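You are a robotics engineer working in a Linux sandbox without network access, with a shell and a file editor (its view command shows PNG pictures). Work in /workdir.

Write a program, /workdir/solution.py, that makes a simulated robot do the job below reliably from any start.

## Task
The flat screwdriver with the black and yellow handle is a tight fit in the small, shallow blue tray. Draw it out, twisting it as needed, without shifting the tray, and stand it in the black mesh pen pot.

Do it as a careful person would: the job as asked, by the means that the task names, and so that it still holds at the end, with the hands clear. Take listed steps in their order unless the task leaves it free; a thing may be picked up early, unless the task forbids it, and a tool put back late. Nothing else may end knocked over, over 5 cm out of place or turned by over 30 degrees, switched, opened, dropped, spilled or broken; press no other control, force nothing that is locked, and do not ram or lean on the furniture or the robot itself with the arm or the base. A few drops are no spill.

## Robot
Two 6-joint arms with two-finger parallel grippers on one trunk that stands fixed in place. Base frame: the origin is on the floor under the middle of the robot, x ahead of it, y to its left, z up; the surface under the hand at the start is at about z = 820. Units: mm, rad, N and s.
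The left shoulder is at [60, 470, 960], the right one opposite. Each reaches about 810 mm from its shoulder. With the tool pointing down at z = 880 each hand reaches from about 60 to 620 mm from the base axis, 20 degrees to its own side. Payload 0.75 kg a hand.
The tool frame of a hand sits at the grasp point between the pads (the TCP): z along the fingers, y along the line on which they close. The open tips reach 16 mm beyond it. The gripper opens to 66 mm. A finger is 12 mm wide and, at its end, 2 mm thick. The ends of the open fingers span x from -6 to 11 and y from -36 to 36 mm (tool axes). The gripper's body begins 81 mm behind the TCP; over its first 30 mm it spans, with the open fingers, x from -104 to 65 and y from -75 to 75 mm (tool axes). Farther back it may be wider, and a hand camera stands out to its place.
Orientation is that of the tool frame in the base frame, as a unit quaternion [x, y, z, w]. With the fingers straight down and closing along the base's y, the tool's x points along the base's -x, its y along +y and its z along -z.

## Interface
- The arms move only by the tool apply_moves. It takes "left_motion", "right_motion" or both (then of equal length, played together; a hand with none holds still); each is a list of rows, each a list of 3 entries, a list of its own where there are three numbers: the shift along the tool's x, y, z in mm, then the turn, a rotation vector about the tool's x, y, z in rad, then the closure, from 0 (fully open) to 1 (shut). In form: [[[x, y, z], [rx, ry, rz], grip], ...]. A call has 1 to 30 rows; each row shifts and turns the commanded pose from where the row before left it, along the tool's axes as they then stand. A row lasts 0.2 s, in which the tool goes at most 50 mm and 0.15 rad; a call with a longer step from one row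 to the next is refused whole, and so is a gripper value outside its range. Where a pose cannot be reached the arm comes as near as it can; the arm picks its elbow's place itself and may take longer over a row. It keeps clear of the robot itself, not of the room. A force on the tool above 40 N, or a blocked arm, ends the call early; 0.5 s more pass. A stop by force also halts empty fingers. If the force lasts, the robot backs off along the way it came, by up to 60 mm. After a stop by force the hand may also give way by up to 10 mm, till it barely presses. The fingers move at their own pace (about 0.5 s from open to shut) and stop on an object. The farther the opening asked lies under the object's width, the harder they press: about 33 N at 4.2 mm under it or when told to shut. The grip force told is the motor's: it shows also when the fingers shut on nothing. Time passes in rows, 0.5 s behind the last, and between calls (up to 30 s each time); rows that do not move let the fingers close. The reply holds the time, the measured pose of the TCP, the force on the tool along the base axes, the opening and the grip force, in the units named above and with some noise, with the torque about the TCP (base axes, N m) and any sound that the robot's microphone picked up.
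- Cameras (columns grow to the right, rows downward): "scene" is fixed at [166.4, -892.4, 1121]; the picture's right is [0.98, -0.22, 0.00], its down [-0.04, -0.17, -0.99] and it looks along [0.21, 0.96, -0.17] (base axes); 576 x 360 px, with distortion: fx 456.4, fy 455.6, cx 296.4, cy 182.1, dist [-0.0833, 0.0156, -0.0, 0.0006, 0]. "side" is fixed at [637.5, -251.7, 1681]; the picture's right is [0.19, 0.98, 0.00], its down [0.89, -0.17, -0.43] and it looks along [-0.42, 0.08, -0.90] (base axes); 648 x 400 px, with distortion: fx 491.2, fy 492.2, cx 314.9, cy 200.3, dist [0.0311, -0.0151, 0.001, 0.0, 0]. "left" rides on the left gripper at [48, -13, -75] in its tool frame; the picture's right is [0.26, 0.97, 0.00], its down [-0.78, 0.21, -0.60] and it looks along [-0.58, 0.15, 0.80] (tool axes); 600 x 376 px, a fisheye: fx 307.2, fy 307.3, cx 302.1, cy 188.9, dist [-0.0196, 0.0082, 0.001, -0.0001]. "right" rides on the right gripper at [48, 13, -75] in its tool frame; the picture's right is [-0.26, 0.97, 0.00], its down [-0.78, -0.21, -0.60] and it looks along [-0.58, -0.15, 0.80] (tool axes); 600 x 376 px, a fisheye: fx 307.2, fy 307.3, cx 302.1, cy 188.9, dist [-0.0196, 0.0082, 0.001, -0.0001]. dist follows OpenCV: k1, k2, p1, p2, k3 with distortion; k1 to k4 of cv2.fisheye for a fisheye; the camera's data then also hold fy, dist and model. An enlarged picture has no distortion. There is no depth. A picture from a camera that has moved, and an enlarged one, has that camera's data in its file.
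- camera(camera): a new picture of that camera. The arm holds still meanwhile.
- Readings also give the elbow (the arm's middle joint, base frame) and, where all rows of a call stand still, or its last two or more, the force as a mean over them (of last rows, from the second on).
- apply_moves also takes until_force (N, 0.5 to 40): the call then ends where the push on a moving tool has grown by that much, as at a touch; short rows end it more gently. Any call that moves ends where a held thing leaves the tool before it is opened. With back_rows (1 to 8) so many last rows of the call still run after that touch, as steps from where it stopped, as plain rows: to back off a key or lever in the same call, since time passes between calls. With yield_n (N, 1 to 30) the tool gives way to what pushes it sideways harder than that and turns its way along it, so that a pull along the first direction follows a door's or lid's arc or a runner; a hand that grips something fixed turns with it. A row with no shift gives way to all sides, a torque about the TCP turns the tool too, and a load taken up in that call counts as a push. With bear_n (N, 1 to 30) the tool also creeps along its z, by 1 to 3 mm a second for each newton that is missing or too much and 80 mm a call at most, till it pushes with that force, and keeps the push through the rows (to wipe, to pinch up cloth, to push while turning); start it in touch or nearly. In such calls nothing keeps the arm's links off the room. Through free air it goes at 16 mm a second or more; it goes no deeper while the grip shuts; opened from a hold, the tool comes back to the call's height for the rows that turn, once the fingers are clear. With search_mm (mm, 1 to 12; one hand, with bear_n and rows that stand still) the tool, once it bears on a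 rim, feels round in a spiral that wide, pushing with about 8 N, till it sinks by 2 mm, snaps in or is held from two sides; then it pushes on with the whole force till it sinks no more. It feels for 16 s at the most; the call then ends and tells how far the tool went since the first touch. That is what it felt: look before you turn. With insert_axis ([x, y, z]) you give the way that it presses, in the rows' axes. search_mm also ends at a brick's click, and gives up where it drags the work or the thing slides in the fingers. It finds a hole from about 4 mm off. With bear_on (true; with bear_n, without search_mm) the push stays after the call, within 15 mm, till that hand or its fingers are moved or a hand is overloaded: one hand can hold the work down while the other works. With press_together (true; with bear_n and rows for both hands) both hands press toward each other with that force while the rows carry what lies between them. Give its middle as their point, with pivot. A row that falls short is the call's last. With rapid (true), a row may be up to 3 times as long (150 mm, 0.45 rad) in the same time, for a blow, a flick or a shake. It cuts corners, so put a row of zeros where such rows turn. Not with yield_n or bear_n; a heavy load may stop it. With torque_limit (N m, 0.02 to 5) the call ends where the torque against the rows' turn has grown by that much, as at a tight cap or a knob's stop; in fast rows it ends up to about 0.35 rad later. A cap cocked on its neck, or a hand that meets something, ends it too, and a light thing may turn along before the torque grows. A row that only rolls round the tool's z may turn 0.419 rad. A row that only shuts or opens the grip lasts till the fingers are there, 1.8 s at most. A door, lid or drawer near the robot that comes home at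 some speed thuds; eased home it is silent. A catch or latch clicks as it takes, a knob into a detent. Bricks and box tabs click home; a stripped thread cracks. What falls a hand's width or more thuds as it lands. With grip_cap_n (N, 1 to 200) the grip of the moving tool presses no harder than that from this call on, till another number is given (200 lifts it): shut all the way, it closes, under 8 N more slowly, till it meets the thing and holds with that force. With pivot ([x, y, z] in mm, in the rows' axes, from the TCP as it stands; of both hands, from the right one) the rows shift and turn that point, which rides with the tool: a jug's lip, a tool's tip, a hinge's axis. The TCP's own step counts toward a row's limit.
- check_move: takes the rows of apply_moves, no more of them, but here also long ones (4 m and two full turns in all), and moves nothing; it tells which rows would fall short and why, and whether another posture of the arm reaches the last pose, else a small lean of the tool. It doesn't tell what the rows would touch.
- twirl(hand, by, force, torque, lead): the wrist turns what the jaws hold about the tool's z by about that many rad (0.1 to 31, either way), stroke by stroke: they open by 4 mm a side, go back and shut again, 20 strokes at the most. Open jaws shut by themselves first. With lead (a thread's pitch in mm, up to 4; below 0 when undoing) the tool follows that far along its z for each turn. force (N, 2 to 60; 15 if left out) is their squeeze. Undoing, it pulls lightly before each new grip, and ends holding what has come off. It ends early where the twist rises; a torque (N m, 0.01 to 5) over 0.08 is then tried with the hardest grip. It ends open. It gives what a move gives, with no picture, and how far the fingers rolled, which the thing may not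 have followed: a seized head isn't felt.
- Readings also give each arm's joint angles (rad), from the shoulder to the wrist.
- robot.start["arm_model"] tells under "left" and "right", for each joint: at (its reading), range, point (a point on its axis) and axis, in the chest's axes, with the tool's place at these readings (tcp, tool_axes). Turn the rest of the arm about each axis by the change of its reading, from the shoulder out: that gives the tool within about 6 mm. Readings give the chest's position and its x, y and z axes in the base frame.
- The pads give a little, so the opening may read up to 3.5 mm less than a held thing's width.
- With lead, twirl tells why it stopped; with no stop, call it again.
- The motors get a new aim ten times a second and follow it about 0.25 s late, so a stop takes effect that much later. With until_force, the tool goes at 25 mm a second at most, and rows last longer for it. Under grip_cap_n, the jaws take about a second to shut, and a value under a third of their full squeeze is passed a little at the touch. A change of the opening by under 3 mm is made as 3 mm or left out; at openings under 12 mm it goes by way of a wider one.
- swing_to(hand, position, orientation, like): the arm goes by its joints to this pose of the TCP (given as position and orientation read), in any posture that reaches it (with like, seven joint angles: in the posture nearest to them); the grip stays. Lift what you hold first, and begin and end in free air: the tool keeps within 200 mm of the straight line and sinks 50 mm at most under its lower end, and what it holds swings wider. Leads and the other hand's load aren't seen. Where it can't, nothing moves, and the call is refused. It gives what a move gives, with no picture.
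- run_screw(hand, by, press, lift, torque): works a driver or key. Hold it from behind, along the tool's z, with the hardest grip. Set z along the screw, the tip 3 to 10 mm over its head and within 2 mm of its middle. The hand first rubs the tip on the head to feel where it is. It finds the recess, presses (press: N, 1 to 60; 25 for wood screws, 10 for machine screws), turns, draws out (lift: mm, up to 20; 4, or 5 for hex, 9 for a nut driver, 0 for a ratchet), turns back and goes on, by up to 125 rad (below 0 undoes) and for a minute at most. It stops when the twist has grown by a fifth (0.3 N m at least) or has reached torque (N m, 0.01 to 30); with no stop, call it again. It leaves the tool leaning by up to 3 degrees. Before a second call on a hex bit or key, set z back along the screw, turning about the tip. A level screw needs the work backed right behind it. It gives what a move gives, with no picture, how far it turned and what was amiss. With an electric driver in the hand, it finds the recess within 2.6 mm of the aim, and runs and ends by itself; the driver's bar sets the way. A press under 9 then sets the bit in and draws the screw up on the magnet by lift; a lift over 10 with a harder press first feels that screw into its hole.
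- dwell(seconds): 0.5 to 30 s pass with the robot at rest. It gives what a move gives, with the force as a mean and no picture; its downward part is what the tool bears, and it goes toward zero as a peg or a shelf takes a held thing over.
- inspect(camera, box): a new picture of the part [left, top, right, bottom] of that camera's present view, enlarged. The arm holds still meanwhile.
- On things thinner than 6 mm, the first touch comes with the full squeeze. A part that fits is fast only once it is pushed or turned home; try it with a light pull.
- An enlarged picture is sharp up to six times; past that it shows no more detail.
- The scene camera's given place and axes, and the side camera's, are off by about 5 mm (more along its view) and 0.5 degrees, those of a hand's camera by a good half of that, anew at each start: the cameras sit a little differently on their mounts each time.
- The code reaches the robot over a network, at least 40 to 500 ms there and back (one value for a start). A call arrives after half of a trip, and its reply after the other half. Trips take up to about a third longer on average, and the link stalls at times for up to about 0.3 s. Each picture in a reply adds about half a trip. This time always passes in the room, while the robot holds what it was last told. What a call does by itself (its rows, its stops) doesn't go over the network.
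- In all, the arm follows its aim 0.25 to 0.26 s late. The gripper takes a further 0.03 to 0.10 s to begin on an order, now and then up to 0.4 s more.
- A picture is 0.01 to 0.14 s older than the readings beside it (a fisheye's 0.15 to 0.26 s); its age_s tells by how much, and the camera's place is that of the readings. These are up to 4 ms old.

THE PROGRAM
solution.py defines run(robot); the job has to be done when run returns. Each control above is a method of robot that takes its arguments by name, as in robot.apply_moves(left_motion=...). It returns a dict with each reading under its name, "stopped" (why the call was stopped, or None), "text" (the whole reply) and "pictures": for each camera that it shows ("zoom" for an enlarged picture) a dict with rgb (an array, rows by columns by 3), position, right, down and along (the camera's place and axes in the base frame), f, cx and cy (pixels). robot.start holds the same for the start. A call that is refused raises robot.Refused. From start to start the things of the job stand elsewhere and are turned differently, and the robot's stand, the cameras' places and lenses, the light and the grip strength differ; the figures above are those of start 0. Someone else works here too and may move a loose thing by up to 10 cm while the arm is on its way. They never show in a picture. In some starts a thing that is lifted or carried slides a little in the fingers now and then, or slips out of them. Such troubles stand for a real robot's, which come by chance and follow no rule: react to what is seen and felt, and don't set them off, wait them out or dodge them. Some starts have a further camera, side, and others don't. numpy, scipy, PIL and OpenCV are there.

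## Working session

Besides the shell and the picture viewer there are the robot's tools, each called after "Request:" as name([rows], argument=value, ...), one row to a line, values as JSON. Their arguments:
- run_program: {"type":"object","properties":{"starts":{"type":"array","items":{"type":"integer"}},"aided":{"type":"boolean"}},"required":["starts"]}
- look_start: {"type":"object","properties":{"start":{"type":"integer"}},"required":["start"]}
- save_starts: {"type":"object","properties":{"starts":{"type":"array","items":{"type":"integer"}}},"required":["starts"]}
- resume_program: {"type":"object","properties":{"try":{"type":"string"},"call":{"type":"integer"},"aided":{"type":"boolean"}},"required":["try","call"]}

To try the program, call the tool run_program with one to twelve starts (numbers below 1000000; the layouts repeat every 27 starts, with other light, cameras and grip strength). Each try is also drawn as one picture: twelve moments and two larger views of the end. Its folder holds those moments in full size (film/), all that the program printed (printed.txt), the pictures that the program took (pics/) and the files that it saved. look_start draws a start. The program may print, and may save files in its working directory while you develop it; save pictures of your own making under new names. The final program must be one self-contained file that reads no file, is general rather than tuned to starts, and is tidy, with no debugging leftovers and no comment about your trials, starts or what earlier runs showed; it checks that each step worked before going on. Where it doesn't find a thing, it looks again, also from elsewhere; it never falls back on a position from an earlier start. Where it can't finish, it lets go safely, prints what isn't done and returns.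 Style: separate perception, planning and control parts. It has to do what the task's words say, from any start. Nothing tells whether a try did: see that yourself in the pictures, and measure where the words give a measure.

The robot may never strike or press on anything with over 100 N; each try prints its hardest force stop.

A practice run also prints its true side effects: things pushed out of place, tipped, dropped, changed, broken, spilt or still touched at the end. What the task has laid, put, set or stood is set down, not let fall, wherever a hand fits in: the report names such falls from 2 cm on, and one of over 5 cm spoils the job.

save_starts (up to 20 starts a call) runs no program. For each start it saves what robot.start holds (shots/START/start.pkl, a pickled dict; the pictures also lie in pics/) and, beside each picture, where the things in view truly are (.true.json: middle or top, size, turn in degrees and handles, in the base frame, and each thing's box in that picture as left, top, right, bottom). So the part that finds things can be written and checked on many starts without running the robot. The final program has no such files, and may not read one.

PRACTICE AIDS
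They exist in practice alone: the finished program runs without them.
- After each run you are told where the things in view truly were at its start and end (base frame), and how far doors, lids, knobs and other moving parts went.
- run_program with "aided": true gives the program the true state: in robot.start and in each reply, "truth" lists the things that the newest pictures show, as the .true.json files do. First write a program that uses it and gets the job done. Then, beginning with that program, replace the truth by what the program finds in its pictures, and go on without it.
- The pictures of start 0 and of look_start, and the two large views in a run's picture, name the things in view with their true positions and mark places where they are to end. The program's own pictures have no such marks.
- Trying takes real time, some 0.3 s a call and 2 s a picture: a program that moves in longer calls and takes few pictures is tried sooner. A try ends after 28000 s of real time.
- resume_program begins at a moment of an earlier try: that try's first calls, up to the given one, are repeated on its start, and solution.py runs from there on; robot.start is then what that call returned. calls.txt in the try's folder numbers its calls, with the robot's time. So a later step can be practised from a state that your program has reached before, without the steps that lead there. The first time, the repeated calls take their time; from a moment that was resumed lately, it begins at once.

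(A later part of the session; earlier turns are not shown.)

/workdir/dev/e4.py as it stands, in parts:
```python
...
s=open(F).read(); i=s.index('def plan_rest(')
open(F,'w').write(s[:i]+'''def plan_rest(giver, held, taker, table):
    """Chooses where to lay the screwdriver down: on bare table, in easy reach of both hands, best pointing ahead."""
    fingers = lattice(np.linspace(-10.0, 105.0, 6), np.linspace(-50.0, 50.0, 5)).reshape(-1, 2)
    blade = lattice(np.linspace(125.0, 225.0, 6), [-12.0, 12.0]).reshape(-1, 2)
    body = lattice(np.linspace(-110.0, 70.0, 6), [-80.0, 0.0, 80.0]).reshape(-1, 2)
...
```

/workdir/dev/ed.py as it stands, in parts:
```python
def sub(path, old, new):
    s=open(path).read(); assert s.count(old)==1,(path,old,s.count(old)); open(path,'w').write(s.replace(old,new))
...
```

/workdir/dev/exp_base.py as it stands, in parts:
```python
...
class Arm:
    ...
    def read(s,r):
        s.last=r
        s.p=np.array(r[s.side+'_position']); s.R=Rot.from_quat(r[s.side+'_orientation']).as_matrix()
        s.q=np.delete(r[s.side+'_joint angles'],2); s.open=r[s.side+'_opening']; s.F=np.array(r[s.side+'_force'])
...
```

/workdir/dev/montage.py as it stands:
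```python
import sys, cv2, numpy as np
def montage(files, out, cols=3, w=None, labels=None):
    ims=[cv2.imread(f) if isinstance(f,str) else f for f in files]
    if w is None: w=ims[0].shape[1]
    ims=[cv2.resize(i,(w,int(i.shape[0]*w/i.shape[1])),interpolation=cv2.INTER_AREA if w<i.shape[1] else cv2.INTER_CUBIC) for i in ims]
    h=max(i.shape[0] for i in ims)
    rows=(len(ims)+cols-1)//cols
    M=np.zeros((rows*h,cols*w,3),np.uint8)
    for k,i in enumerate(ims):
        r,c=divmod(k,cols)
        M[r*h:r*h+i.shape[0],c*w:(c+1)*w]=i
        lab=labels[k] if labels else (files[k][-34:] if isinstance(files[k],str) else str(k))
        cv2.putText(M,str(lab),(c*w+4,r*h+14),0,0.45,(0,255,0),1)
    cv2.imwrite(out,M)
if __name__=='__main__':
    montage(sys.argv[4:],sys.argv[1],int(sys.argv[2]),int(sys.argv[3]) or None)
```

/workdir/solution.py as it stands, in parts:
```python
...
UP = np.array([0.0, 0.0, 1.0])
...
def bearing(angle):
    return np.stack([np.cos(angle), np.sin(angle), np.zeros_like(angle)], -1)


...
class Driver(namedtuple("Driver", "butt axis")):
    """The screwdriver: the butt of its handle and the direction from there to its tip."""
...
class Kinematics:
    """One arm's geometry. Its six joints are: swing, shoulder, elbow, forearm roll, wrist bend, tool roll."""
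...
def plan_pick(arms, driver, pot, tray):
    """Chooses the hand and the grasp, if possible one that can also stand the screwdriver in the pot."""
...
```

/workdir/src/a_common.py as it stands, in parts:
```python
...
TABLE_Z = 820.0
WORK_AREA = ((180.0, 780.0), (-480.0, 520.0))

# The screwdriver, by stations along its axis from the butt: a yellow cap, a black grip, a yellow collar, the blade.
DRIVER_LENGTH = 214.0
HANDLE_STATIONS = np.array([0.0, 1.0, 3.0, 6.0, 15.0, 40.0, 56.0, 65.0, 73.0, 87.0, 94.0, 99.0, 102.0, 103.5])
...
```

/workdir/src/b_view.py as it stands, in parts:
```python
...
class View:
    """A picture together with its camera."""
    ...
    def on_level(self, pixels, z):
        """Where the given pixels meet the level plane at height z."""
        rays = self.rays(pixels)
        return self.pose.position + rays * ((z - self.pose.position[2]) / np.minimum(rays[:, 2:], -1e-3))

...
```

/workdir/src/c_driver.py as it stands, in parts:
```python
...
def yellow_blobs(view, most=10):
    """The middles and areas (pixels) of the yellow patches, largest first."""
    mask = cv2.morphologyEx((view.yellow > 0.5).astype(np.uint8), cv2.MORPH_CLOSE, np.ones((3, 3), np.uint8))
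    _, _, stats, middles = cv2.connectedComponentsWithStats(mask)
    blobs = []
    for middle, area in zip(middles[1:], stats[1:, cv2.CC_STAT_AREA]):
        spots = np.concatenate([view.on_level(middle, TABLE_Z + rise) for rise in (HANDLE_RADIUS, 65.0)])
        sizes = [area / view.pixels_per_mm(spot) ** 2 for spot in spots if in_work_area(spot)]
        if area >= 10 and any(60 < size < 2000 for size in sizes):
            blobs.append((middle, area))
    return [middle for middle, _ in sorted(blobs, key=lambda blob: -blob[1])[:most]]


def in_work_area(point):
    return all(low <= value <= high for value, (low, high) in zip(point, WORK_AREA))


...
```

```bash
cd /workdir && cat src/g_control.py src/e_table.py; cat dev/t12.py; cat dev/build.sh; ls -d */ ; ls tries 2>/dev/null | tail -20
```

```text
# ---------------------------------------------------------------- control

SLACK = np.radians([0.45, 1.6, 0.9, 0.7, 0.6, 0.6])
NEGLIGIBLE = np.radians([0.07, 0.12, 0.12, 0.2, 0.2, 0.3])
MOST_LEAD = np.radians(4.5)
APPROACH_OPENING = 53.0
MOST_STEPS, MOST_REPEATS, MOST_STOPS = 16, 4, 3


class Setback(Exception):
    """A step that did not work out, after which the job is taken up anew."""


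class Arm:
    """Moves one arm. Its joints lag behind their command by friction and weight, so the command is kept
    ahead by the lag last measured, and further by the slack of each joint that reverses."""

    def __init__(self, robot, side):
        self.robot, self.side = robot, side
        self.kinematics = Kinematics(side, robot.start["chest position"])
        self._read(robot.start)
        self._aim_here()
        self.closure = 0.0
        self.held = None
        self.stops = 0
        self.finger_evidence = []
        self.study_fingers(View(robot.start["pictures"][side]))

    def _read(self, reply):
        self.pose = Pose(np.array(reply[f"{self.side}_position"], float),
                         Rotation.from_quat(reply[f"{self.side}_orientation"]).as_matrix())
        self.joints = np.delete(reply[f"{self.side}_joint angles"], 2)
        self.opening = reply[f"{self.side}_opening"]

    def _aim_here(self):
        self.aim, self.aim_joints, self.sense = self.pose, self.joints, np.zeros(6)

    def _send(self, rows):
        for first in range(0, len(rows), 30):
            try:
                reply = self.robot.apply_moves(**{f"{self.side}_motion": rows[first:first + 30]})
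            except self.robot.Refused as refusal:
                self._aim_here()
                raise Setback(f"the {self.side} arm's move was refused: {refusal}") from refusal
            self._read(reply)
            if reply["stopped"]:
                self.stops += 1
                self._aim_here()
                raise Setback(f"the {self.side} arm was stopped: {reply['stopped']}")
        if length(self.pose.position - self.aim.position) > 70.0:
            self._aim_here()
            raise Setback(f"the {self.side} arm fell short of its aim")

    def _still_rows(self, count):
        return [[[0.0] * 3, [0.0] * 3, self.closure]] * count

    def follow(self, path):
        """Passes through the given postures."""
        lead = np.clip(self.aim_joints - self.joints, -MOST_LEAD, MOST_LEAD)
        rows, turned_at = [], self.joints
        for joints in path:
            moving = np.abs(joints - turned_at) > NEGLIGIBLE
            sense = np.where(moving, np.sign(joints - turned_at), self.sense)
            lead = lead + (sense - self.sense) * SLACK / 2
            self.sense, turned_at = sense, np.where(moving, joints, turned_at)
            self.aim_joints = np.clip(joints + lead, JOINT_LOW, JOINT_HIGH)
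            for pose in straight_path(self.aim, self.kinematics.pose(self.aim_joints), 40.0, 0.14):
                rows.append([self.aim.to_local(pose.position).tolist(),
                             rotvec_of(self.aim.axes.T @ pose.axes).tolist(), self.closure])
                self.aim = pose
        self._send(rows + self._still_rows(1))

    def travel(self, posture):
        """Goes to a posture through free air."""
        self.follow(transit_path(self.kinematics, self.joints, posture, self.held))

    def trace(self, poses):
        path = self.kinematics.track(poses, self.joints)
        if path is None:
            raise Setback(f"the {self.side} arm cannot reach where it has to")
        self.follow(path)

    def glide(self, pose, step=20.0):
        """Goes straight to a pose, by step mm a row."""
        self.trace(straight_path(self.pose, pose, step))

    def settle(self, pose, tolerance, step=20.0):
        """Goes to a pose and works off what friction leaves, till it is within the tolerance (tool axes)."""
        for _ in range(5):
            self.glide(pose, step)
            if self.is_at(pose, tolerance):
                return

    def is_at(self, pose, tolerance):
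        return (np.all(np.abs(pose.to_local(self.pose.position)) <= tolerance)
                and length(rotvec_of(pose.axes.T @ self.pose.axes)) < 0.03)

    def touch_down(self, pose):
        """Lowers the hand past a pose in short steps, till what it holds rests on something."""
        stalled = 0.0
        for _ in range(16):
            height = self.pose.position[2]
            self.glide(Pose(at_height(pose.position, height - 4.0), pose.axes))
            stalled = stalled + 4.0 if height - self.pose.position[2] < 1.3 else 0.0
            above = self.pose.position[2] - pose.position[2]
            if stalled >= (8.0 if above < 12.0 else 16.0):
                return above < 22.0
            if above < -25.0:
                break
        return False

    def set_opening(self, opening):
        self.closure = 1.0 - opening / FULL_OPENING
        self._send(self._still_rows(4))

    def rise(self, z):
        """Goes up to the given height."""
        gap = z - self.pose.position[2]
        if gap > 5.0:
            rises = np.linspace(0.0, gap, int(gap / 15.0) + 2)[1:]
            self.trace([self.kinematics.raised(self.pose, rise) for rise in rises])

    def retire(self, swing):
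        """Draws the hand in where it is, then swings it round. Empty fingers open, to clear the camera's view."""
        ready = self.kinematics.ready
        if np.abs(ready(self.joints[0]) - self.joints).max() > 0.1:
            self.travel(ready(self.joints[0]))
        if not self.held and self.closure > 0.0:
            self.set_opening(FULL_OPENING)
        if abs(swing - self.joints[0]) > 0.05:
            self.travel(ready(swing))

    def study_fingers(self, view):
        self.finger_evidence.append(finger_evidence(view, self.pose, self.opening))

    def look(self, study=False):
        """A picture of the hand camera, whose place is corrected by where it has shown the fingers."""
        self._read(self.robot.dwell(seconds=0.5))
        view = View(self.robot.camera(camera=self.side)["pictures"][self.side])
        if study:
            self.study_fingers(view)
        view.pose = view.pose.shifted(self.pose.axes @ camera_offset(np.mean(self.finger_evidence, 0)))
        return view

    def grips_handle(self):
        return self.closure > 0.9 and 18.0 < self.opening < 40.0

    def look_at_load(self):
        """A picture, from which the screwdriver's place between the fingers is brought up to date."""
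        view = self.look()
        if not self.grips_handle():
            raise Setback("the screwdriver is not between the fingers")
        fits = []
        for droop, slide in itertools.product((0.0, 0.3, -0.3), (0.0, 18.0, -18.0)):
            swivel = about_y(droop)
            guess = Driver(swivel @ self.held.at(slide), swivel @ self.held.axis)
            fits.append(fit_driver(view, guess.carried_by(self.pose), 15.0, 0.2))
            if fits[-1][1] > GOOD_FIT:
                break
        driver, fit = best_fit(fits)
        if fit < POOR_FIT:
            raise Setback("the screwdriver does not lie in the hand as it should")
        self.held = driver.seen_from(self.pose)
        view.unhidden = gap_between_fingers(view, self.pose, self.opening, self.held)
        return view


def from_above(view, points, layer):
    """A layer's values at the points, and their weights: the more steeply a point is seen, the more it counts."""
    pixels = view.project(points)
    return sample(layer, pixels), view.contains(pixels) * ramp(unit(view.pose.position - points)[..., 2], 0.1, 0.8) ** 2


def find_tray(views):
    """The middle of the blue tray on the table, or None."""
    spots = table_lattice(*WORK_AREA, 8.0)
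    blue, weight = np.moveaxis([from_above(view, spots + 0.8 * TRAY_HEIGHT * UP, view.blue) for view in views], 1, 0)
    looks_blue = (blue * weight).sum(0) > 0.35 * weight.sum(0) + 0.01
    patches, count = ndimage.label(ndimage.binary_closing(looks_blue, iterations=3))
    tray = max((spots[patches == k + 1] for k in range(count)), key=len, default=[])
    return np.percentile(tray, [8, 92], axis=0).mean(0) if len(tray) > 150 else None


def find_table_edge(views, tray):
    """The x at which the table begins, on this side of the tray: a long straight step from a dark gap up to its top."""
    spots = table_lattice((140.0, max(tray[0] - TRAY_SIZE[0] / 2, 200.0)), (-260.0, 320.0))
    profile = 0.0
    for view in views:
        shade, weight = from_above(view, spots, blurred(view.shade, 0.8))
        step = ramp(np.roll(shade, -2, 0) - np.roll(shade, 2, 0), 0.08, 0.25) * (weight > 0)
        profile = profile + ndimage.maximum_filter1d(step[2:-2], 3, axis=0).mean(1) ** 2
    profile = ndimage.gaussian_filter1d(profile, 1.5)
    return spots[2:-2, 0, 0][(profile * np.linspace(1.0, 1.4, len(profile))).argmax()]


def tray_came_along(before, after):
    """Whether the tray keeps its place in a hand camera's pictures although the hand has risen between them."""
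    first, second = before.blue > 0.5, after.blue > 0.5
    return first.mean() > 0.03 and (first & second).sum() > 0.88 * (first | second).sum()


def clutter_map(views):
    """A function that tells, from 0 to 1, how unlike bare table top the given points look from above."""
    layers = []
    for view in views:
        outlines = ramp(np.hypot(*np.gradient(blurred(view.shade, 1.2))), 0.04, 0.1)
        layers.append(np.maximum(view.vivid, blurred(outlines, 2.0)))

    def clutter(points):
        values, weights = np.moveaxis([from_above(view, points, layer) for view, layer in zip(views, layers)], 1, 0)
        return (values * weights).sum(0) / (weights.sum(0) + 1e-6)

    return clutter


def find_driver_in_pot(view, pot):
    """Looks for the screwdriver standing in the pot, leaning to any side. Gives it and its fit."""
    guesses = []
    for side, lean in itertools.product(bearing(np.linspace(0.0, 2 * np.pi, 24, endpoint=False)), (0.25, 0.42, 0.6)):
        axis = -np.cos(lean) * UP - np.sin(lean) * side
        at_rim = pot + POT_HEIGHT * UP + (POT_RADIUS - 7.0) * side
        guesses.append(Driver(at_rim - (DRIVER_LENGTH - (POT_HEIGHT - POT_FLOOR) / np.cos(lean)) * axis, axis))
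    yellow = blurred(view.yellow, 10.0 * view.pixels_per_mm(pot))
    ends = view.project([guess.at(np.array([CAP_MIDDLE, COLLAR_MIDDLE])) for guess in guesses])
    promise = np.sqrt(sample(yellow, ends) * view.contains(ends)).sum(1)
    fits = [recognise(view, guesses[k], 10.0, 0.1) for k in np.argsort(-promise)[:3]]
    return best_fit((driver, fit) for driver, fit in fits if stands_in(driver, pot))


def stands_in(driver, pot):
    if driver.axis[2] > -0.7:
        return False
    at_rim = driver.at((pot[2] + POT_HEIGHT - driver.butt[2]) / driver.axis[2])
    return length(level(at_rim - pot)) < POT_RADIUS + 25.0 and abs(driver.tip[2] - pot[2]) < 35.0


exec(open('dev/data.py').read())
def load(p):
    j=json.load(open(p+'.json')); j['rgb']=cv2.imread(p+'.png')[:,:,::-1]; return View(j)
WORK_AREA=((40.,780.),(-480.,520.))
for n in '080_left 084_left 088_left 091_left 095_left 130_right 136_left 137_scene 138_side 141_left 144_right 148_right 151_left 155_left 158_right 160_right 162_left 165_left 167_right'.split():
    v=load('runs/021_start147/pics/'+n); d,f=find_driver(v)
    print(n,v.pose.position,None if d is None else (d.butt,d.at(107),np.degrees([heading(d.axis),np.arcsin(d.axis[2])])),round(f,2))
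#!/bin/sh
cd /workdir; cat src/[a-h]_*.py > solution.py
[ "$1" = final ] || cat dev/trace.py >> solution.py
python3 -c "import solution" && rm -rf trace.txt __pycache__; wc -l solution.py
dev/
pics/
runs/
shots/
src/
start0/
```

```bash
cd /workdir && cat src/b_view.py src/d_pot.py; cat dev/ed.py dev/data.py
```

```text
# ---------------------------------------------------------------- perception

GOOD_FIT, FAIR_FIT, POOR_FIT = 0.72, 0.58, 0.45
GOOD_POT = 0.44


class View:
    """A picture together with its camera."""

    def __init__(self, picture):
        self.rgb = np.asarray(picture["rgb"], np.float32)
        self.height, self.width = self.rgb.shape[:2]
        u, _, vt = np.linalg.svd(np.stack([picture["right"], picture["down"], picture["along"]], 1))
        self.pose = Pose(np.asarray(picture["position"], float), u @ vt)
        self.focal = np.array([picture["f"], picture.get("fy", picture["f"])], float)
        self.centre = np.array([picture["cx"], picture["cy"]], float)
        self.dist = np.asarray(picture.get("dist", np.zeros(5)), float)
        self.fisheye = picture.get("model") == "fisheye"
        self.unhidden = np.ones((self.height, self.width), np.uint8)

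    @cached_property
    def colour(self):
        """The picture without its colour cast, judged from its grey parts."""
        patches = cv2.blur(self.rgb, (5, 5))[::4, ::4].reshape(-1, 3)
        top, low = patches.max(1), patches.min(1)
        grey = patches[(top > 35) & (top < 240) & (top - low < 0.2 * top)]
        cast = np.median(grey / grey.mean(1, keepdims=True), 0) if len(grey) >= 100 else np.ones(3)
        return cv2.GaussianBlur(self.rgb / cast.astype(np.float32), (0, 0), 0.6)

    @cached_property
    def shade(self):
        """Log brightness, in which a contrast counts the same in any light."""
        return np.log(self.rgb.mean(2) + 12.0)

    @cached_property
    def yellow(self):
        red, green, blue = cv2.split(self.colour)
        saturation = (np.minimum(red, green) - blue) / (np.maximum(red, green) + 25.0)
        hue = (green - blue) / np.maximum(red - blue, 1.0)
        return ramp(saturation, 0.10, 0.24) * ramp(hue, 0.54, 0.64) * ramp(hue, 1.3, 1.1)

    @cached_property
    def blue(self):
        red, green, blue = cv2.split(self.colour)
        return ramp((blue - np.maximum(red, green)) / (blue + 15.0), 0.15, 0.25)

    @cached_property
    def vivid(self):
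        smooth = cv2.GaussianBlur(self.colour, (0, 0), 1.5)
        return ramp((smooth.max(2) - smooth.min(2)) / (smooth.max(2) + 25.0), 0.15, 0.3)

    def project(self, points):
        x, y, z = np.moveaxis(self.pose.to_local(points), -1, 0)
        k = self.dist
        if self.fisheye:
            radius = np.hypot(x, y) + 1e-9
            angle = np.minimum(np.arctan2(radius, z), 1.5)
            scale = angle * np.polyval([k[3], k[2], k[1], k[0], 1.0], angle**2) / radius
            u, v = x * scale, y * scale
        else:
            x, y = np.clip([x, y] / np.maximum(z, 1e-3), -1.2, 1.2)
            r2 = x * x + y * y
            scale = np.polyval([k[4], k[1], k[0], 1.0], r2)
            u = x * scale + 2 * k[2] * x * y + k[3] * (r2 + 2 * x * x)
            v = y * scale + 2 * k[3] * x * y + k[2] * (r2 + 2 * y * y)
        return np.stack([u, v], -1) * self.focal + self.centre

    def rays(self, pixels):
        """Unit directions of the given pixels."""
        flat = ((np.asarray(pixels, float) - self.centre) / self.focal).reshape(-1, 1, 2)
        if self.fisheye:
            flat = cv2.fisheye.undistortPoints(flat, np.eye(3), self.dist[:4])
        else:
            flat = cv2.undistortPoints(flat, np.eye(3), self.dist)
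        local = np.concatenate([flat.reshape(-1, 2), np.ones((len(flat), 1))], 1)
        return unit(local @ self.pose.axes.T)

    def on_level(self, pixels, z):
        """Where the given pixels meet the level plane at height z."""
        rays = self.rays(pixels)
        return self.pose.position + rays * ((z - self.pose.position[2]) / np.minimum(rays[:, 2:], -1e-3))

    def contains(self, pixels, margin=1):
        return np.all((pixels >= margin) & (pixels <= [self.width - 1 - margin, self.height - 1 - margin]), -1)

    def shows(self, pixels):
        return self.contains(pixels) & (sample(self.unhidden, pixels, 0) > 0)

    def pixels_per_mm(self, point):
        return float(self.focal[0] / length(point - self.pose.position))


def sample(image, pixels, order=1):
    return ndimage.map_coordinates(image, [pixels[..., 1], pixels[..., 0]], order=order, mode="nearest")


def blurred(image, sigma):
    return cv2.GaussianBlur(image, (0, 0), max(sigma, 0.3))


def normals_of(tangents):
    return unit(tangents[..., ::-1] * [-1.0, 1.0])


CAMERA_OFFSETS = lattice(*[np.arange(-9.0, 9.1, 1.0)] * 3).reshape(-1, 3)


def finger_evidence(view, tool, opening):
    """For each of CAMERA_OFFSETS, how well the fingers' outline fits with the camera that far off its given place."""
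    corners = FINGER_OUTLINE + [0.0, opening / 2, 0.0]
    shares = np.linspace(0.15, 0.85, 8)[:, None]
    points = np.concatenate([a + shares * (b - a) for a, b in zip(corners, corners[1:])])
    tangents = np.repeat(unit(np.diff(corners, axis=0)), len(shares), 0)
    mirror = np.array([1.0, -1.0, 1.0])
    points, tangents = np.concatenate([points, points * mirror]), np.concatenate([tangents, -tangents * mirror])
    outward = 1.5 * normals_of(view.project(tool.to_base(points + tangents)) - view.project(tool.to_base(points)))
    pixels = view.project(tool.to_base(points - CAMERA_OFFSETS[:, None]))
    light = blurred(view.rgb.mean(2), 1.0) ** 0.6
    return np.tanh((sample(light, pixels + outward) - sample(light, pixels - outward)) / 8.0).mean(1)


def camera_offset(evidence):
    """The hand camera's true place relative to its given one (tool axes); zero where the fingers do not show."""
    weights = np.exp((evidence - evidence.max()) / 0.02 - (length(CAMERA_OFFSETS) / 4.0) ** 2 / 2)
    return weights @ CAMERA_OFFSETS / weights.sum() if evidence.max() > 0.15 else np.zeros(3)


def gap_between_fingers(view, tool, opening, held):
    """A mask of what a hand camera shows of the table between the shut fingers, past the handle."""
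    end, heel = FINGER_OUTLINE[2:] + [0.0, opening / 2 - 0.7, 0.0]
    edge = end + np.linspace(0.0, 2.2, 8)[:, None] * (heel - end)
    outline = view.project(tool.to_base(np.vstack([edge, edge[::-1] * [1.0, -1.0, 1.0]])))
    mask = cv2.fillPoly(np.zeros_like(view.unhidden), [np.int32(outline)], 1)
    for point, radius in zip(tool.to_base(held.at(HANDLE_STATIONS)), HANDLE_RADII):
        cv2.circle(mask, np.int32(view.project(point)).tolist(), int(radius * view.pixels_per_mm(point)), 0, -1)
    return mask


def circle(radius, height, count):
    return radius * bearing(np.linspace(0.0, 2 * np.pi, count, endpoint=False)) + height * UP


def edge_directions(view, sigma):
    """The direction of the nearest edge or line at each pixel, as cosine and sine of twice its normal's angle."""
    smooth = blurred(view.shade, 0.5 * sigma)
    dy, dx = np.gradient(smooth * sigma)
    energy = blurred(dx * dx + dy * dy, sigma) + 0.03**2
    grey = 1.0 - 0.7 * view.vivid
    return blurred(dx * dx - dy * dy, sigma) / energy * grey, blurred(2 * dx * dy, sigma) / energy * grey


def mean_where_shown(view, pixels, values):
    """The mean of values along a ring of pixels; it falls off where more than a third of the ring is hidden."""
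    shown = view.shows(pixels)
    return (values * shown).sum(-1) / np.maximum(shown.sum(-1), shown.shape[-1] * 2 / 3)


def ring_support(view, directions, feet, height):
    """How well the picture's edges follow a ring of the pot, for each place of its foot."""
    pixels = view.project(feet[..., None, :] + circle(POT_RADIUS, height, 24))
    nx, ny = np.moveaxis(normals_of(np.roll(pixels, -1, -2) - np.roll(pixels, 1, -2)), -1, 0)
    agreement = sample(directions[0], pixels, 0) * (nx * nx - ny * ny) + sample(directions[1], pixels, 0) * 2 * nx * ny
    return mean_where_shown(view, pixels, np.maximum(agreement, -0.3))


def speckle(view, scale):
    """The density of small dark colourless specks, such as the pot's mesh shows."""
    size = 2 * int(max(2.0, 5.0 * scale)) + 1
    kernel = cv2.getStructuringElement(cv2.MORPH_ELLIPSE, (size, size))
    depth = cv2.morphologyEx(blurred(view.shade, 0.7), cv2.MORPH_BLACKHAT, kernel)
    return blurred(ramp(depth, 0.08, 0.25) * (1.0 - view.vivid), 4.0 * scale)


def pot_evidence(view, feet):
    """How much the picture looks like the pot standing at each point of a lattice on the table."""
    scale = view.pixels_per_mm(feet.reshape(-1, 3).mean(0) + POT_HEIGHT / 2 * UP)
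    directions = edge_directions(view, max(1.0, 1.6 * scale))
    bottom, top = (ring_support(view, directions, feet, height) for height in POT_RING_HEIGHTS)
    rings = np.sqrt(np.maximum(top, 0.0) * np.maximum(ndimage.maximum_filter(bottom, 3), 0.0))
    wall = view.project(feet[..., None, :] + np.concatenate([circle(POT_RADIUS, z, 8) for z in (30.0, 68.0)]))
    mesh = mean_where_shown(view, wall, sample(speckle(view, scale), wall, 0))
    stripes = np.hypot(*(sample(blurred(part, 3.0 * scale), wall, 0).mean(-1) for part in directions))
    return rings * (0.4 + 0.6 * ramp(mesh, 0.05, 0.3)) * ramp(stripes, 0.9, 0.5)


def table_lattice(x_range, y_range, step=4.0):
    return lattice(np.arange(*x_range, step), np.arange(*y_range, step), [TABLE_Z])[:, :, 0]


def find_pot(views):
    """The foot of the pot as several pictures agree on it, or None."""
    feet = table_lattice(*WORK_AREA)
    surplus = [np.maximum(pot_evidence(view, feet) - 0.3, 0.0) for view in views]
    votes = sum(ndimage.maximum_filter(part, 15) for part in surplus)
    if votes.max() < 0.3:
        return None
    near_best = length(feet - feet.reshape(-1, 3)[votes.argmax()]) < 70.0
    agreed = ndimage.maximum_filter(votes > 0.9 * votes.max(), 15) & near_best
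    peaks = [(part * agreed).ravel() for part in surplus]
    return np.average([feet.reshape(-1, 3)[peak.argmax()] for peak in peaks], 0, [peak.max() for peak in peaks])


def fit_pot(view, guess, reach):
    """Finds the pot from above within reach of a guess of its foot. Gives the foot and the evidence for it."""
    feet = table_lattice((guess[0] - reach, guess[0] + reach), (guess[1] - reach, guess[1] + reach), 2.5)
    evidence = pot_evidence(view, feet).ravel()
    feet = feet.reshape(-1, 3)
    weights = np.maximum(evidence - 0.7 * evidence.max(), 1e-9) * (length(feet - feet[evidence.argmax()]) < 12.0)
    return np.average(feet, 0, weights), float(evidence.max())


def sub(path, old, new):
    s=open(path).read(); assert s.count(old)==1,(path,old,s.count(old)); open(path,'w').write(s.replace(old,new))
def between(path, a, b, new):
    s=open(path).read(); i=s.index(a); j=s.index(b,i); open(path,'w').write(s[:i]+new+s[j:])
A,B,C,D,E,F,G,H=[f'src/{n}.py' for n in 'a_common b_view c_driver d_pot e_table f_plan g_control h_job'.split()]
import sys,pickle,glob,time,json,os; sys.path.insert(0,'dev')
exec(''.join(open(f).read() for f in sorted(glob.glob('src/[a-f]_*.py'))))
from montage import montage
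np.set_printoptions(precision=1,suppress=True,linewidth=200)
def shots():
    for d in sorted(glob.glob('shots/*'),key=lambda s:int(s.split('/')[1])):
        S=pickle.load(open(d+'/start.pkl','rb')); T={}
        for f in glob.glob(d+'/pics/*.true.json'):
            j=json.load(open(f)); j=j if isinstance(j,list) else j.get('things',j)
            for t in j: T[t['name']]=t
        yield int(d.split('/')[1]),S,T
def logs(pat='runs/00[68]_start*'):
    for f in sorted(glob.glob(pat+'/log.pkl')):
        L=pickle.load(open(f,'rb')); T={}
        for e in L:
            T=dict(T,**e['truth']); e['T']=T
        yield f.split('/')[1],L
def crop(v,p,mm,size=120):
    c=v.project(p); r=mm*v.pixels_per_mm(p)
    M=np.array([[2*r/size,0,c[0]-r],[0,2*r/size,c[1]-r]])
    return cv2.warpAffine(v.rgb[:,:,::-1].astype(np.uint8),M,(size,size),flags=cv2.INTER_CUBIC|cv2.WARP_INVERSE_MAP)
```

```bash
cd /workdir && ls runs/021_start147; cat runs/021_start147/printed.txt; ls runs/021_start147/film; sed -n 1,200p runs/021_start147/calls.txt | cut -c1-160 | sed -n 60,135p
```

```text
calls.txt
film
film.png
pics
printed.txt
solution.py
Setback: the left arm was stopped: stopped in row 10 (left hand): the held thing left the tool; the commanded pose is now the measured one.
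Setback: the screwdriver was not found.
Setback: the screwdriver was not found.
Setback: the screwdriver was not found.
Setback: the screwdriver was not found.
Not done: the screwdriver does not stand in the pen pot.
00_0s.png
01_17s.png
02_40s.png
03_57s.png
04_85s.png
05_104s.png
06_131s.png
07_149s.png
08_191s.png
09_229s.png
10_270s.png
11_309s.png
60 76.4 s apply_moves
61 79.8 s apply_moves
62 81.3 s apply_moves
63 85.1 s apply_moves
64 86.9 s apply_moves
65 92.3 s apply_moves
66 93.4 s dwell
67 93.5 s camera
68 95.1 s apply_moves
69 96.1 s apply_moves
70 97.1 s dwell
71 97.2 s camera
72 98.3 s apply_moves
73 99.3 s dwell
74 99.4 s camera
75 101.1 s apply_moves
76 102.1 s dwell
77 102.2 s camera
78 104.1 s apply_moves
79 105.1 s dwell
80 105.2 s camera
81 108.7 s apply_moves
82 110.3 s apply_moves
83 111.3 s dwell
84 111.4 s camera
85 112.7 s apply_moves
86 113.7 s dwell
87 113.8 s camera
88 115.5 s apply_moves
89 116.6 s dwell
90 116.6 s camera
91 118.6 s apply_moves
92 119.6 s dwell
93 119.7 s camera
94 121.6 s apply_moves
95 122.7 s dwell
96 122.7 s camera
97 124.4 s apply_moves
98 125.5 s dwell
99 125.5 s camera
100 127.6 s apply_moves
101 128.7 s dwell
102 128.7 s camera
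103 131.4 s apply_moves
104 132.5 s dwell
105 132.6 s camera
106 135.8 s apply_moves
107 137.2 s apply_moves
108 139.7 s apply_moves
109 140.8 s dwell
110 140.8 s camera
111 144.1 s apply_moves
112 145.8 s apply_moves
113 147.8 s apply_moves
114 148.8 s dwell
115 148.9 s camera
116 149.0 s camera
117 149.1 s camera
118 152.4 s apply_moves
119 153.5 s dwell
120 153.5 s camera
121 155.3 s apply_moves
122 156.4 s dwell
123 156.4 s camera
124 163.1 s apply_moves
125 164.1 s dwell
126 164.2 s camera
127 167.2 s apply_moves
128 168.2 s dwell
129 168.3 s camera
130 172.3 s apply_moves
131 173.3 s dwell
132 173.4 s camera
133 176.4 s apply_moves
134 177.5 s dwell
135 177.5 s camera
```

```bash
cd /workdir && ls runs | tail -30; ls runs/021_start147/pics | head -100
```

```text
017_start10
017_start13
017_start15
017_start25
018_start1
018_start10
018_start11
018_start15
018_start21
018_start5
019_start1
019_start10
019_start12
019_start15
019_start2
019_start22
019_start25
019_start7
020_start0
020_start24
020_start7
021_start122
021_start123
021_start135
021_start137
021_start147
021_start30
021_start35
021_start45
021_start72
000_left.json
000_left.png
000_right.json
000_right.png
000_scene.json
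000_scene.png
000_side.json
000_side.png
003_right.json
003_right.png
008_left.json
008_left.png
009_scene.json
009_scene.png
010_side.json
010_side.png
017_right.json
017_right.png
020_right.json
020_right.png
024_right.json
024_right.png
032_right.json
032_right.png
035_right.json
035_right.png
039_right.json
039_right.png
042_right.json
042_right.png
046_right.json
046_right.png
049_left.json
049_left.png
050_scene.json
050_scene.png
051_side.json
051_side.png
056_right.json
056_right.png
060_right.json
060_right.png
080_left.json
080_left.png
084_left.json
084_left.png
088_left.json
088_left.png
091_left.json
091_left.png
095_left.json
095_left.png
100_left.json
100_left.png
103_left.json
103_left.png
107_left.json
107_left.png
110_left.json
110_left.png
113_left.json
113_left.png
117_left.json
117_left.png
120_left.json
120_left.png
124_left.json
124_left.png
130_right.json
130_right.png
136_left.json
136_left.png
137_scene.json
137_scene.png
138_side.json
138_side.png
141_left.json
141_left.png
144_right.json
144_right.png
148_right.json
148_right.png
151_left.json
151_left.png
155_left.json
155_left.png
158_right.json
158_right.png
160_right.json
160_right.png
162_left.json
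162_left.png
165_left.json
165_left.png
167_right.json
167_right.png
170_right.json
170_right.png
173_left.json
173_left.png
```

```bash
cd /workdir && P=runs/021_start147/pics; python3 dev/montage.py /tmp/m1.png 3 600 $P/124_left.png $P/136_left.png $P/130_right.png $P/137_scene.png $P/138_side.png $P/141_left.png && python3 dev/t12.py
```

```text
080_left [ 160.5  -53.  1017.7] (array([257.2,  11.7, 846.3]), array([353.2,  57.1, 833. ]), array([25.3, -7.2])) 0.88
084_left [ 200.3  -27.3 1042.9] (array([257.1,  11. , 847.6]), array([353.5,  55.3, 833.4]), array([24.7, -7.6])) 0.88
088_left [ 205.1  -25.  1053.5] (array([256.7,  11. , 847.7]), array([353.1,  55.3, 833.6]), array([24.7, -7.5])) 0.88
091_left [227.1 -14.  984.3] (array([260.8,   8.7, 846.9]), array([356.9,  53.4, 832.5]), array([25. , -7.7])) 0.88
095_left [250.2  -7.6 938.2] (array([204. ,  49.1, 841.6]), array([307.1,  76.4, 832.8]), array([14.9, -4.7])) 0.65
130_right [ 183.6 -338.4 1239.4] (array([615. , -71.1, 812.5]), array([520. , -60.8, 860.7]), array([173.8,  26.8])) 0.02
136_left [ 194.3  340.4 1233.8] (array([133.4, 110.1, 861. ]), array([234.9,  90.8, 833.2]), array([-10.7, -15.1])) 0.78
137_scene [1352.8 -425.5 1441.2] (array([253.9,  97.6, 842.9]), array([150.1, 113.2, 863.7]), array([171.5,  11.2])) 0.5
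138_side [ 587.1  187.2 1726.9] (array([150.1, 107.1, 845. ]), array([254.8,  90.2, 831.4]), array([-9.2, -7.3])) 0.69
141_left [ 126.7  303.9 1235.2] (array([136.1, 122.5, 854.9]), array([238.9, 104.8, 831.1]), array([ -9.8, -12.9])) 0.83
144_right [ 130.6 -296.1 1231. ] None 0.0
148_right [ 228.  -407.9 1237.4] None 0.0
151_left [ 237.3  405.8 1235.1] None 0.0
155_left [ 126.4  305.1 1234.3] (array([135.6, 122.3, 855.4]), array([238.6, 105.4, 831.9]), array([ -9.3, -12.7])) 0.83
158_right [ 130.5 -296.7 1233.5] None 0.0
160_right [ 130.5 -296.7 1233.5] None 0.0
162_left [ 126.2  305.4 1234.2] (array([135.7, 122.4, 855.8]), array([238.6, 105.5, 832.1]), array([ -9.3, -12.8])) 0.83
165_left [ 126.1  305.5 1234.2] (array([135.6, 122.5, 856.1]), array([238.5, 105.5, 832.2]), array([ -9.4, -12.9])) 0.83
167_right [ 130.5 -296.8 1233.4] None 0.0
```

View /tmp/m1.png

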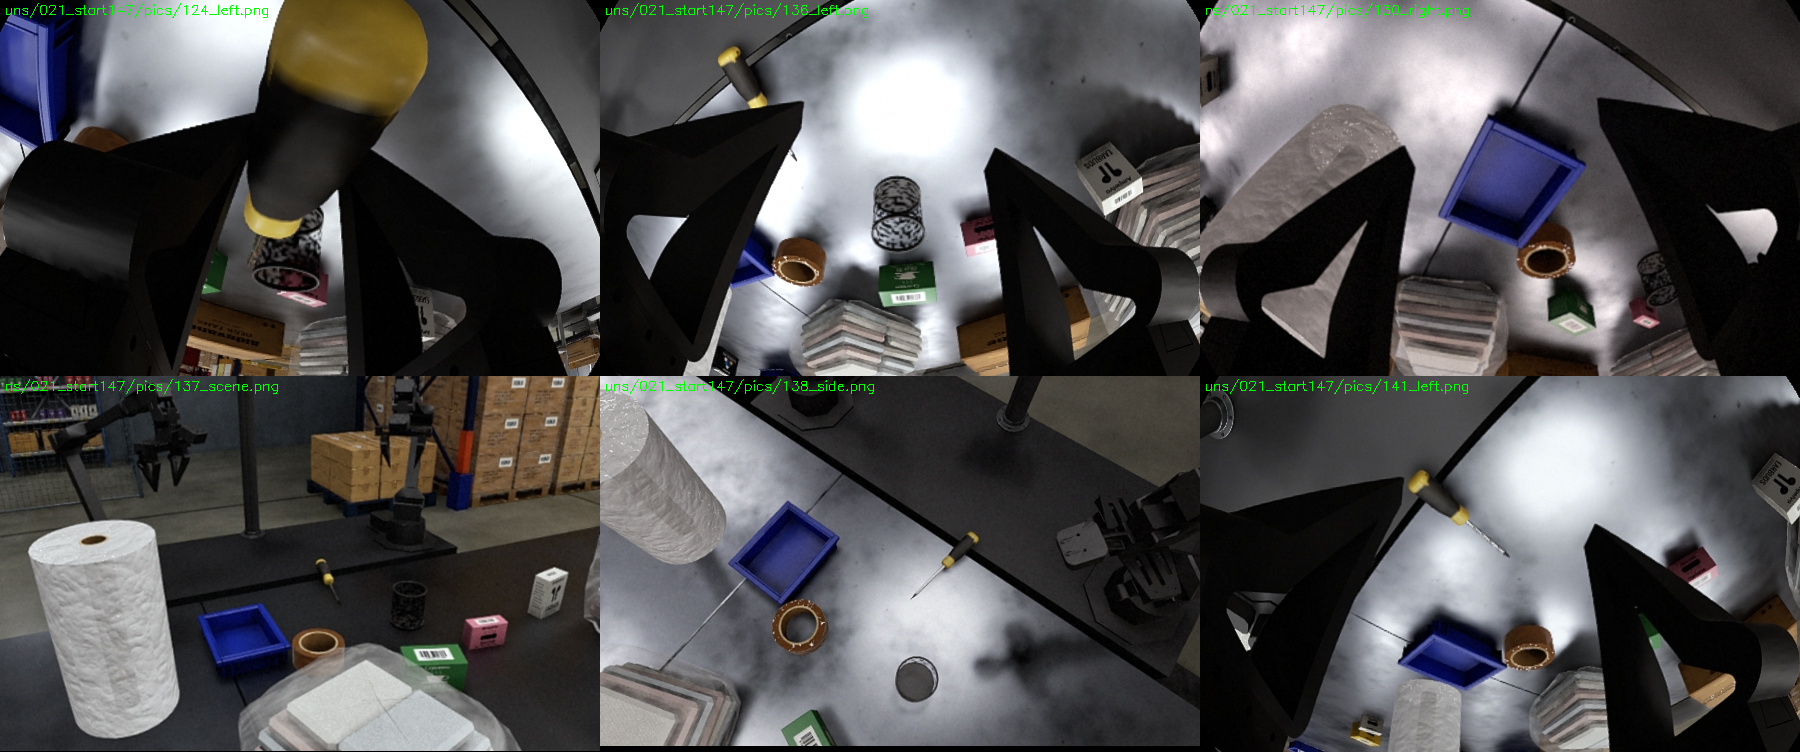

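```bash
cd /workdir && cp -r src dev/src_v3 && python3 - <<'EOF'
exec(open('dev/ed.py').read())
sub(A,"WORK_AREA = ((180.0, 780.0), (-480.0, 520.0))\n",
"WORK_AREA = ((180.0, 780.0), (-480.0, 520.0))\n# A screwdriver that has fallen may also lie nearer, on the robot's base plate.\nDRIVER_AREA = ((60.0, 780.0), (-480.0, 520.0))\n")
sub(C,"for spot in spots if in_work_area(spot)]","for spot in spots if in_driver_area(spot)]")
sub(C,"""def in_work_area(point):
    return all(low <= value <= high for value, (low, high) in zip(point, WORK_AREA))""",
"""def in_driver_area(point):
    return all(low <= value <= high for value, (low, high) in zip(point, DRIVER_AREA))""")
EOF
grep -n "in_work_area" src/*.py; cat dev/t9.py; cat dev/t11.py
```

```text
exec(open('dev/data.py').read())
from types import SimpleNamespace as NS
arms=[NS(side=s,kinematics=Kinematics(s,[0,0,960.])) for s in ('right','left')]
def drv(mid,yaw,sl):
    a=np.cos(sl)*bearing(np.radians(yaw))+np.sin(sl)*UP; return Driver(np.array(mid,float)-50*a,a)
# normal starts with tray estimate errors
for tx in (450,500,550):
  for ty in (-220,-170):
    out=[]
    for dx,dy,dyaw in ((0,0,0),(-25,25,0),(-25,25,8),(25,25,-8),(-40,35,10)):
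        arm,plan=plan_pick(arms,drv([tx-52,ty-30,882],35+dyaw,-0.05),np.array([400,0,820.]),np.array([tx+dx,ty+dy,820.]))
        out.append(None if arm is None else (arm.side[0],round(plan.choice,2)))
    print(tx,ty,out)
for name,mid,yaw,sl,tray in (('1',[508,-255,848],118,.3,[450,-225]),('10',[496,-222,848],124,.3,[500,-220]),('15',[470,-150,852],165,.37,[500,-170]),('25',[590,-130,845],115,.2,[450,-170])):
    d=drv(mid,yaw,sl); tray=np.array(tray+[820.]); pot=np.array([400,0,820.])
    arm,plan=plan_pick(arms,d,pot,tray); print(name, arm and (arm.side,plan))
    if arm:
        h=grasp_hold(plan.choice,d); t=time.time()
        for tk in arms:
            r=plan_rest(arm.kinematics,h,tk.kinematics,Table(200.,tray,pot,lambda p:np.zeros(len(p)))); print('  rest',tk.side,r,round(time.time()-t,1))
print('map: yaw across, place down')
for mid in ([330,-100,836],[300,60,836],[450,-220,848],[420,-250,848],[500,-250,848],[480,-100,836],[450,50,836],[550,-170,848],[400,200,836]):
    row=[]
    for yaw in range(-180,180,20):
        arm,plan=plan_pick(arms,drv(mid,yaw,0.),np.array([400,0,820.]),np.array([450,-220,820.]))
        row.append(' . ' if arm is None else arm.side[0]+('-' if plan.choice>2 else '+')+' ')
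    print(mid,''.join(row))
exec(open('dev/data.py').read())
import re
def load(p):
    j=json.load(open(p+'.json')); j['rgb']=cv2.imread(p+'.png')[:,:,::-1]; return View(j)
def report(tag,v,mid,yaw):
    t=time.time(); d,f=find_driver(v); t=time.time()-t
    if d is None: print(tag,None); return
    b=np.linspace(12,85,12)
    err=(np.degrees(heading(d.axis))-yaw+180)%360-180
    print(tag,'fit %.2f'%f,'dyaw %4.0f'%err,'slant %3.0f'%np.degrees(np.arcsin(d.axis[2])),'dpos',d.at(107)-mid,'ahead %.2f behind %.2f'%(thin_line(v,d,103.5+b),thin_line(v,d,-b)),'%.1fs'%t, '<<<' if f>0.58 and abs(err)>20 else '')
if sys.argv[1]=='drop':
  for run,names,mid,yaw in (('018_start5','126_left 120_right 128_side 127_scene 139_right 145_left',[549,104,832],169),
     ('018_start10','055_right 060_scene 061_side 065_right 074_right 084_right 092_right 099_right 102_right 107_right 111_right',[430,-207,863],151),
     ('016_start10','061_scene 062_side',[443,-202,867],165),('016_start15','058_right 054_side',[423,-117,870],151),('016_start25','059_side',[587,-79,869],134)):
    for n in names.split(): report(run+' '+n,load(f'runs/{run}/pics/{n}'),mid,yaw)
else:
  truth={n%27:T['flat screwdriver']['centre'] for n,S,T in shots() if 'flat screwdriver' in T}
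  for d in sorted(glob.glob('runs/01[0-4]_start*')):
    n=int(d.split('start')[1])
    if n%27 not in truth: continue
    for p in sorted(glob.glob(d+'/pics/0[01]*.png')):
        k=int(os.path.basename(p)[:3])
        if 0<k<=13: report(d[5:]+' '+os.path.basename(p)[:-4],load(p[:-4]),truth[n%27],35)
```

```bash
cd /workdir && cat > dev/t13.py <<'EOF'
exec(open('dev/data.py').read())
from types import SimpleNamespace as NS
arms=[NS(side=s,kinematics=Kinematics(s,[0,0,960.])) for s in ('right','left')]
def drv(mid,yaw,sl):
    a=np.cos(sl)*bearing(np.radians(yaw))+np.sin(sl)*UP; return Driver(np.array(mid,float)-50*a,a)
print('yaws',list(range(-180,180,20)))
for mid in ([195,105,843],[195,0,843],[195,-100,843],[140,100,850],[140,0,850],[140,-100,850],[200,200,843],[110,200,850]):
    row=[]
    for yaw in range(-180,180,20):
        arm,plan=plan_pick(arms,drv(mid,yaw,-0.17),np.array([450,230,820.]),np.array([450,-220,820.]))
        row.append('  .  ' if arm is None else arm.side[0]+'%.1f '%plan.choice)
    print(mid,''.join(row))
EOF
python3 dev/t13.py; dev/build.sh final; md5sum solution.py
```

```text
yaws [-180, -160, -140, -120, -100, -80, -60, -40, -20, 0, 20, 40, 60, 80, 100, 120, 140, 160]
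[195, 105, 843] l0.3 l0.3 l0.3 l0.3 l0.3 l0.3 l0.3 l0.3 l0.3 l0.3 l0.3 l0.3 l0.3 l0.3 l0.3 l0.3 l0.3 l0.3 
[195, 0, 843] l0.3 l0.3 l0.3 l0.3 l0.3 l0.3 l0.3 l0.3 l0.3 l0.3 l0.3 l0.3 l0.2 l0.2 r0.3 l0.2 l0.2 l0.2 
[195, -100, 843] r0.3 r0.3 l0.6 l0.3 l0.3 l0.3 l0.3 l0.3 l0.5 r0.3 r0.3 r0.3 r0.3 r0.3 r0.3 r0.3 r0.3 r0.3 
[140, 100, 850] l0.3 l0.3 l0.3 l0.3 l0.3 l0.3 l0.3 l0.3 l0.3 l0.3 l0.3 l0.3 l0.3 l0.3 r0.3 l0.3 l0.3 l0.3 
[140, 0, 850] l0.3 l0.3 l0.3 l0.3 l0.3 l0.3 l0.3 l0.3 l0.3 l0.3 l0.3 l0.3 l0.2 l0.2 r0.3 l0.2 l0.2 l0.3 
[140, -100, 850] r0.3 r0.3 l0.5 l0.3 l0.3 l0.3 l0.3 l0.3 l0.5 r0.3 r0.3 r0.3 r0.3 r0.3 r0.3 r0.3 r0.3 r0.3 
[200, 200, 843] l0.3 l0.3 l0.3 l0.3 l0.3 l0.3 l0.3 l0.3 l0.3 l0.3 l0.3 l0.3 l0.3 l0.3 l0.3 l3.3 l0.3 l0.3 
[110, 200, 850] l0.3 l0.3 l0.3 l0.3 l0.3 l0.3 l0.3 l0.3 l0.3 l0.3 l0.3 l0.3 l0.3 l0.3 l3.3 l0.3 l0.3 l0.3 
1270 solution.py
2577f76e6d71081d914e96b95bcf7ce8  solution.py
```

```bash
cd /workdir && cat > /tmp/t.py <<'EOF'
exec(open('dev/data.py').read())
def load(p):
    j=json.load(open(p+'.json')); j['rgb']=cv2.imread(p+'.png')[:,:,::-1]; return View(j)
v=load('runs/021_start147/pics/138_side'); s=load('runs/021_start147/pics/137_scene')
print(v.width,s.width)
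for z in (820,835,850):
    print(z,v.on_level([[412*v.width/600,44*v.width/600]],z), s.on_level([[252*s.width/600,157*s.width/600]],z))
EOF
python3 /tmp/t.py
```

```text
648 576
820 [[-214.7    0.7  820. ]] [[-264.9   24.6  820. ]]
835 [[-201.5    3.7  835. ]] [[-225.8   13.8  835. ]]
850 [[-188.2    6.8  850. ]] [[-186.8    2.9  850. ]]
```

Request:
run_program(starts=[147])

```text
start 147: the program ran to its end; ended at 231 s after 175 calls; force stops 0; side effects: none; picture: runs/022_start147/film.png
truly, at the start (base frame, mm): flat screwdriver middle [443.0, -217.0, 880.0], turned 35.0 degrees; desk pen pot top [503.0, 185.0, 824.0], turned -32.0 degrees; parts tray middle [450.0, -220.0, 845.0], turned 0.0 degrees; pen pot middle [503.0, 185.0, 869.0], turned -32.0 degrees; tape roll middle [560.0, -80.0, 844.0], turned 0.0 degrees; film roll middle [540.0, -480.0, 990.0], turned 0.0 degrees; soap box middle [650.0, 300.0, 850.0], turned 80.0 degrees; tea box middle [720.0, 100.0, 855.0], turned 70.0 degrees
truly, at the end (base frame, mm): flat screwdriver middle [395.0, 158.0, 832.0], turned -36.0 degrees; desk pen pot top [503.0, 185.0, 824.0], turned -32.0 degrees; parts tray middle [450.0, -219.0, 845.0], turned 0.0 degrees; film roll middle [540.0, -480.0, 990.0], turned 0.0 degrees; earbud box middle [600.0, 550.0, 875.0], turned 100.0 degrees; pen pot middle [503.0, 185.0, 869.0], turned -32.0 degrees
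Setback: the left arm was stopped: stopped in row 8 (left hand): the held thing left the tool; the commanded pose is now the measured one.
Setback: the left arm was stopped: stopped in row 9 (left hand): the held thing left the tool; the commanded pose is now the measured one.
Setback: the left arm was stopped: stopped in row 7 (left hand): the held thing left the tool; the commanded pose is now the measured one.
Not done: the screwdriver does not stand in the pen pot.
```

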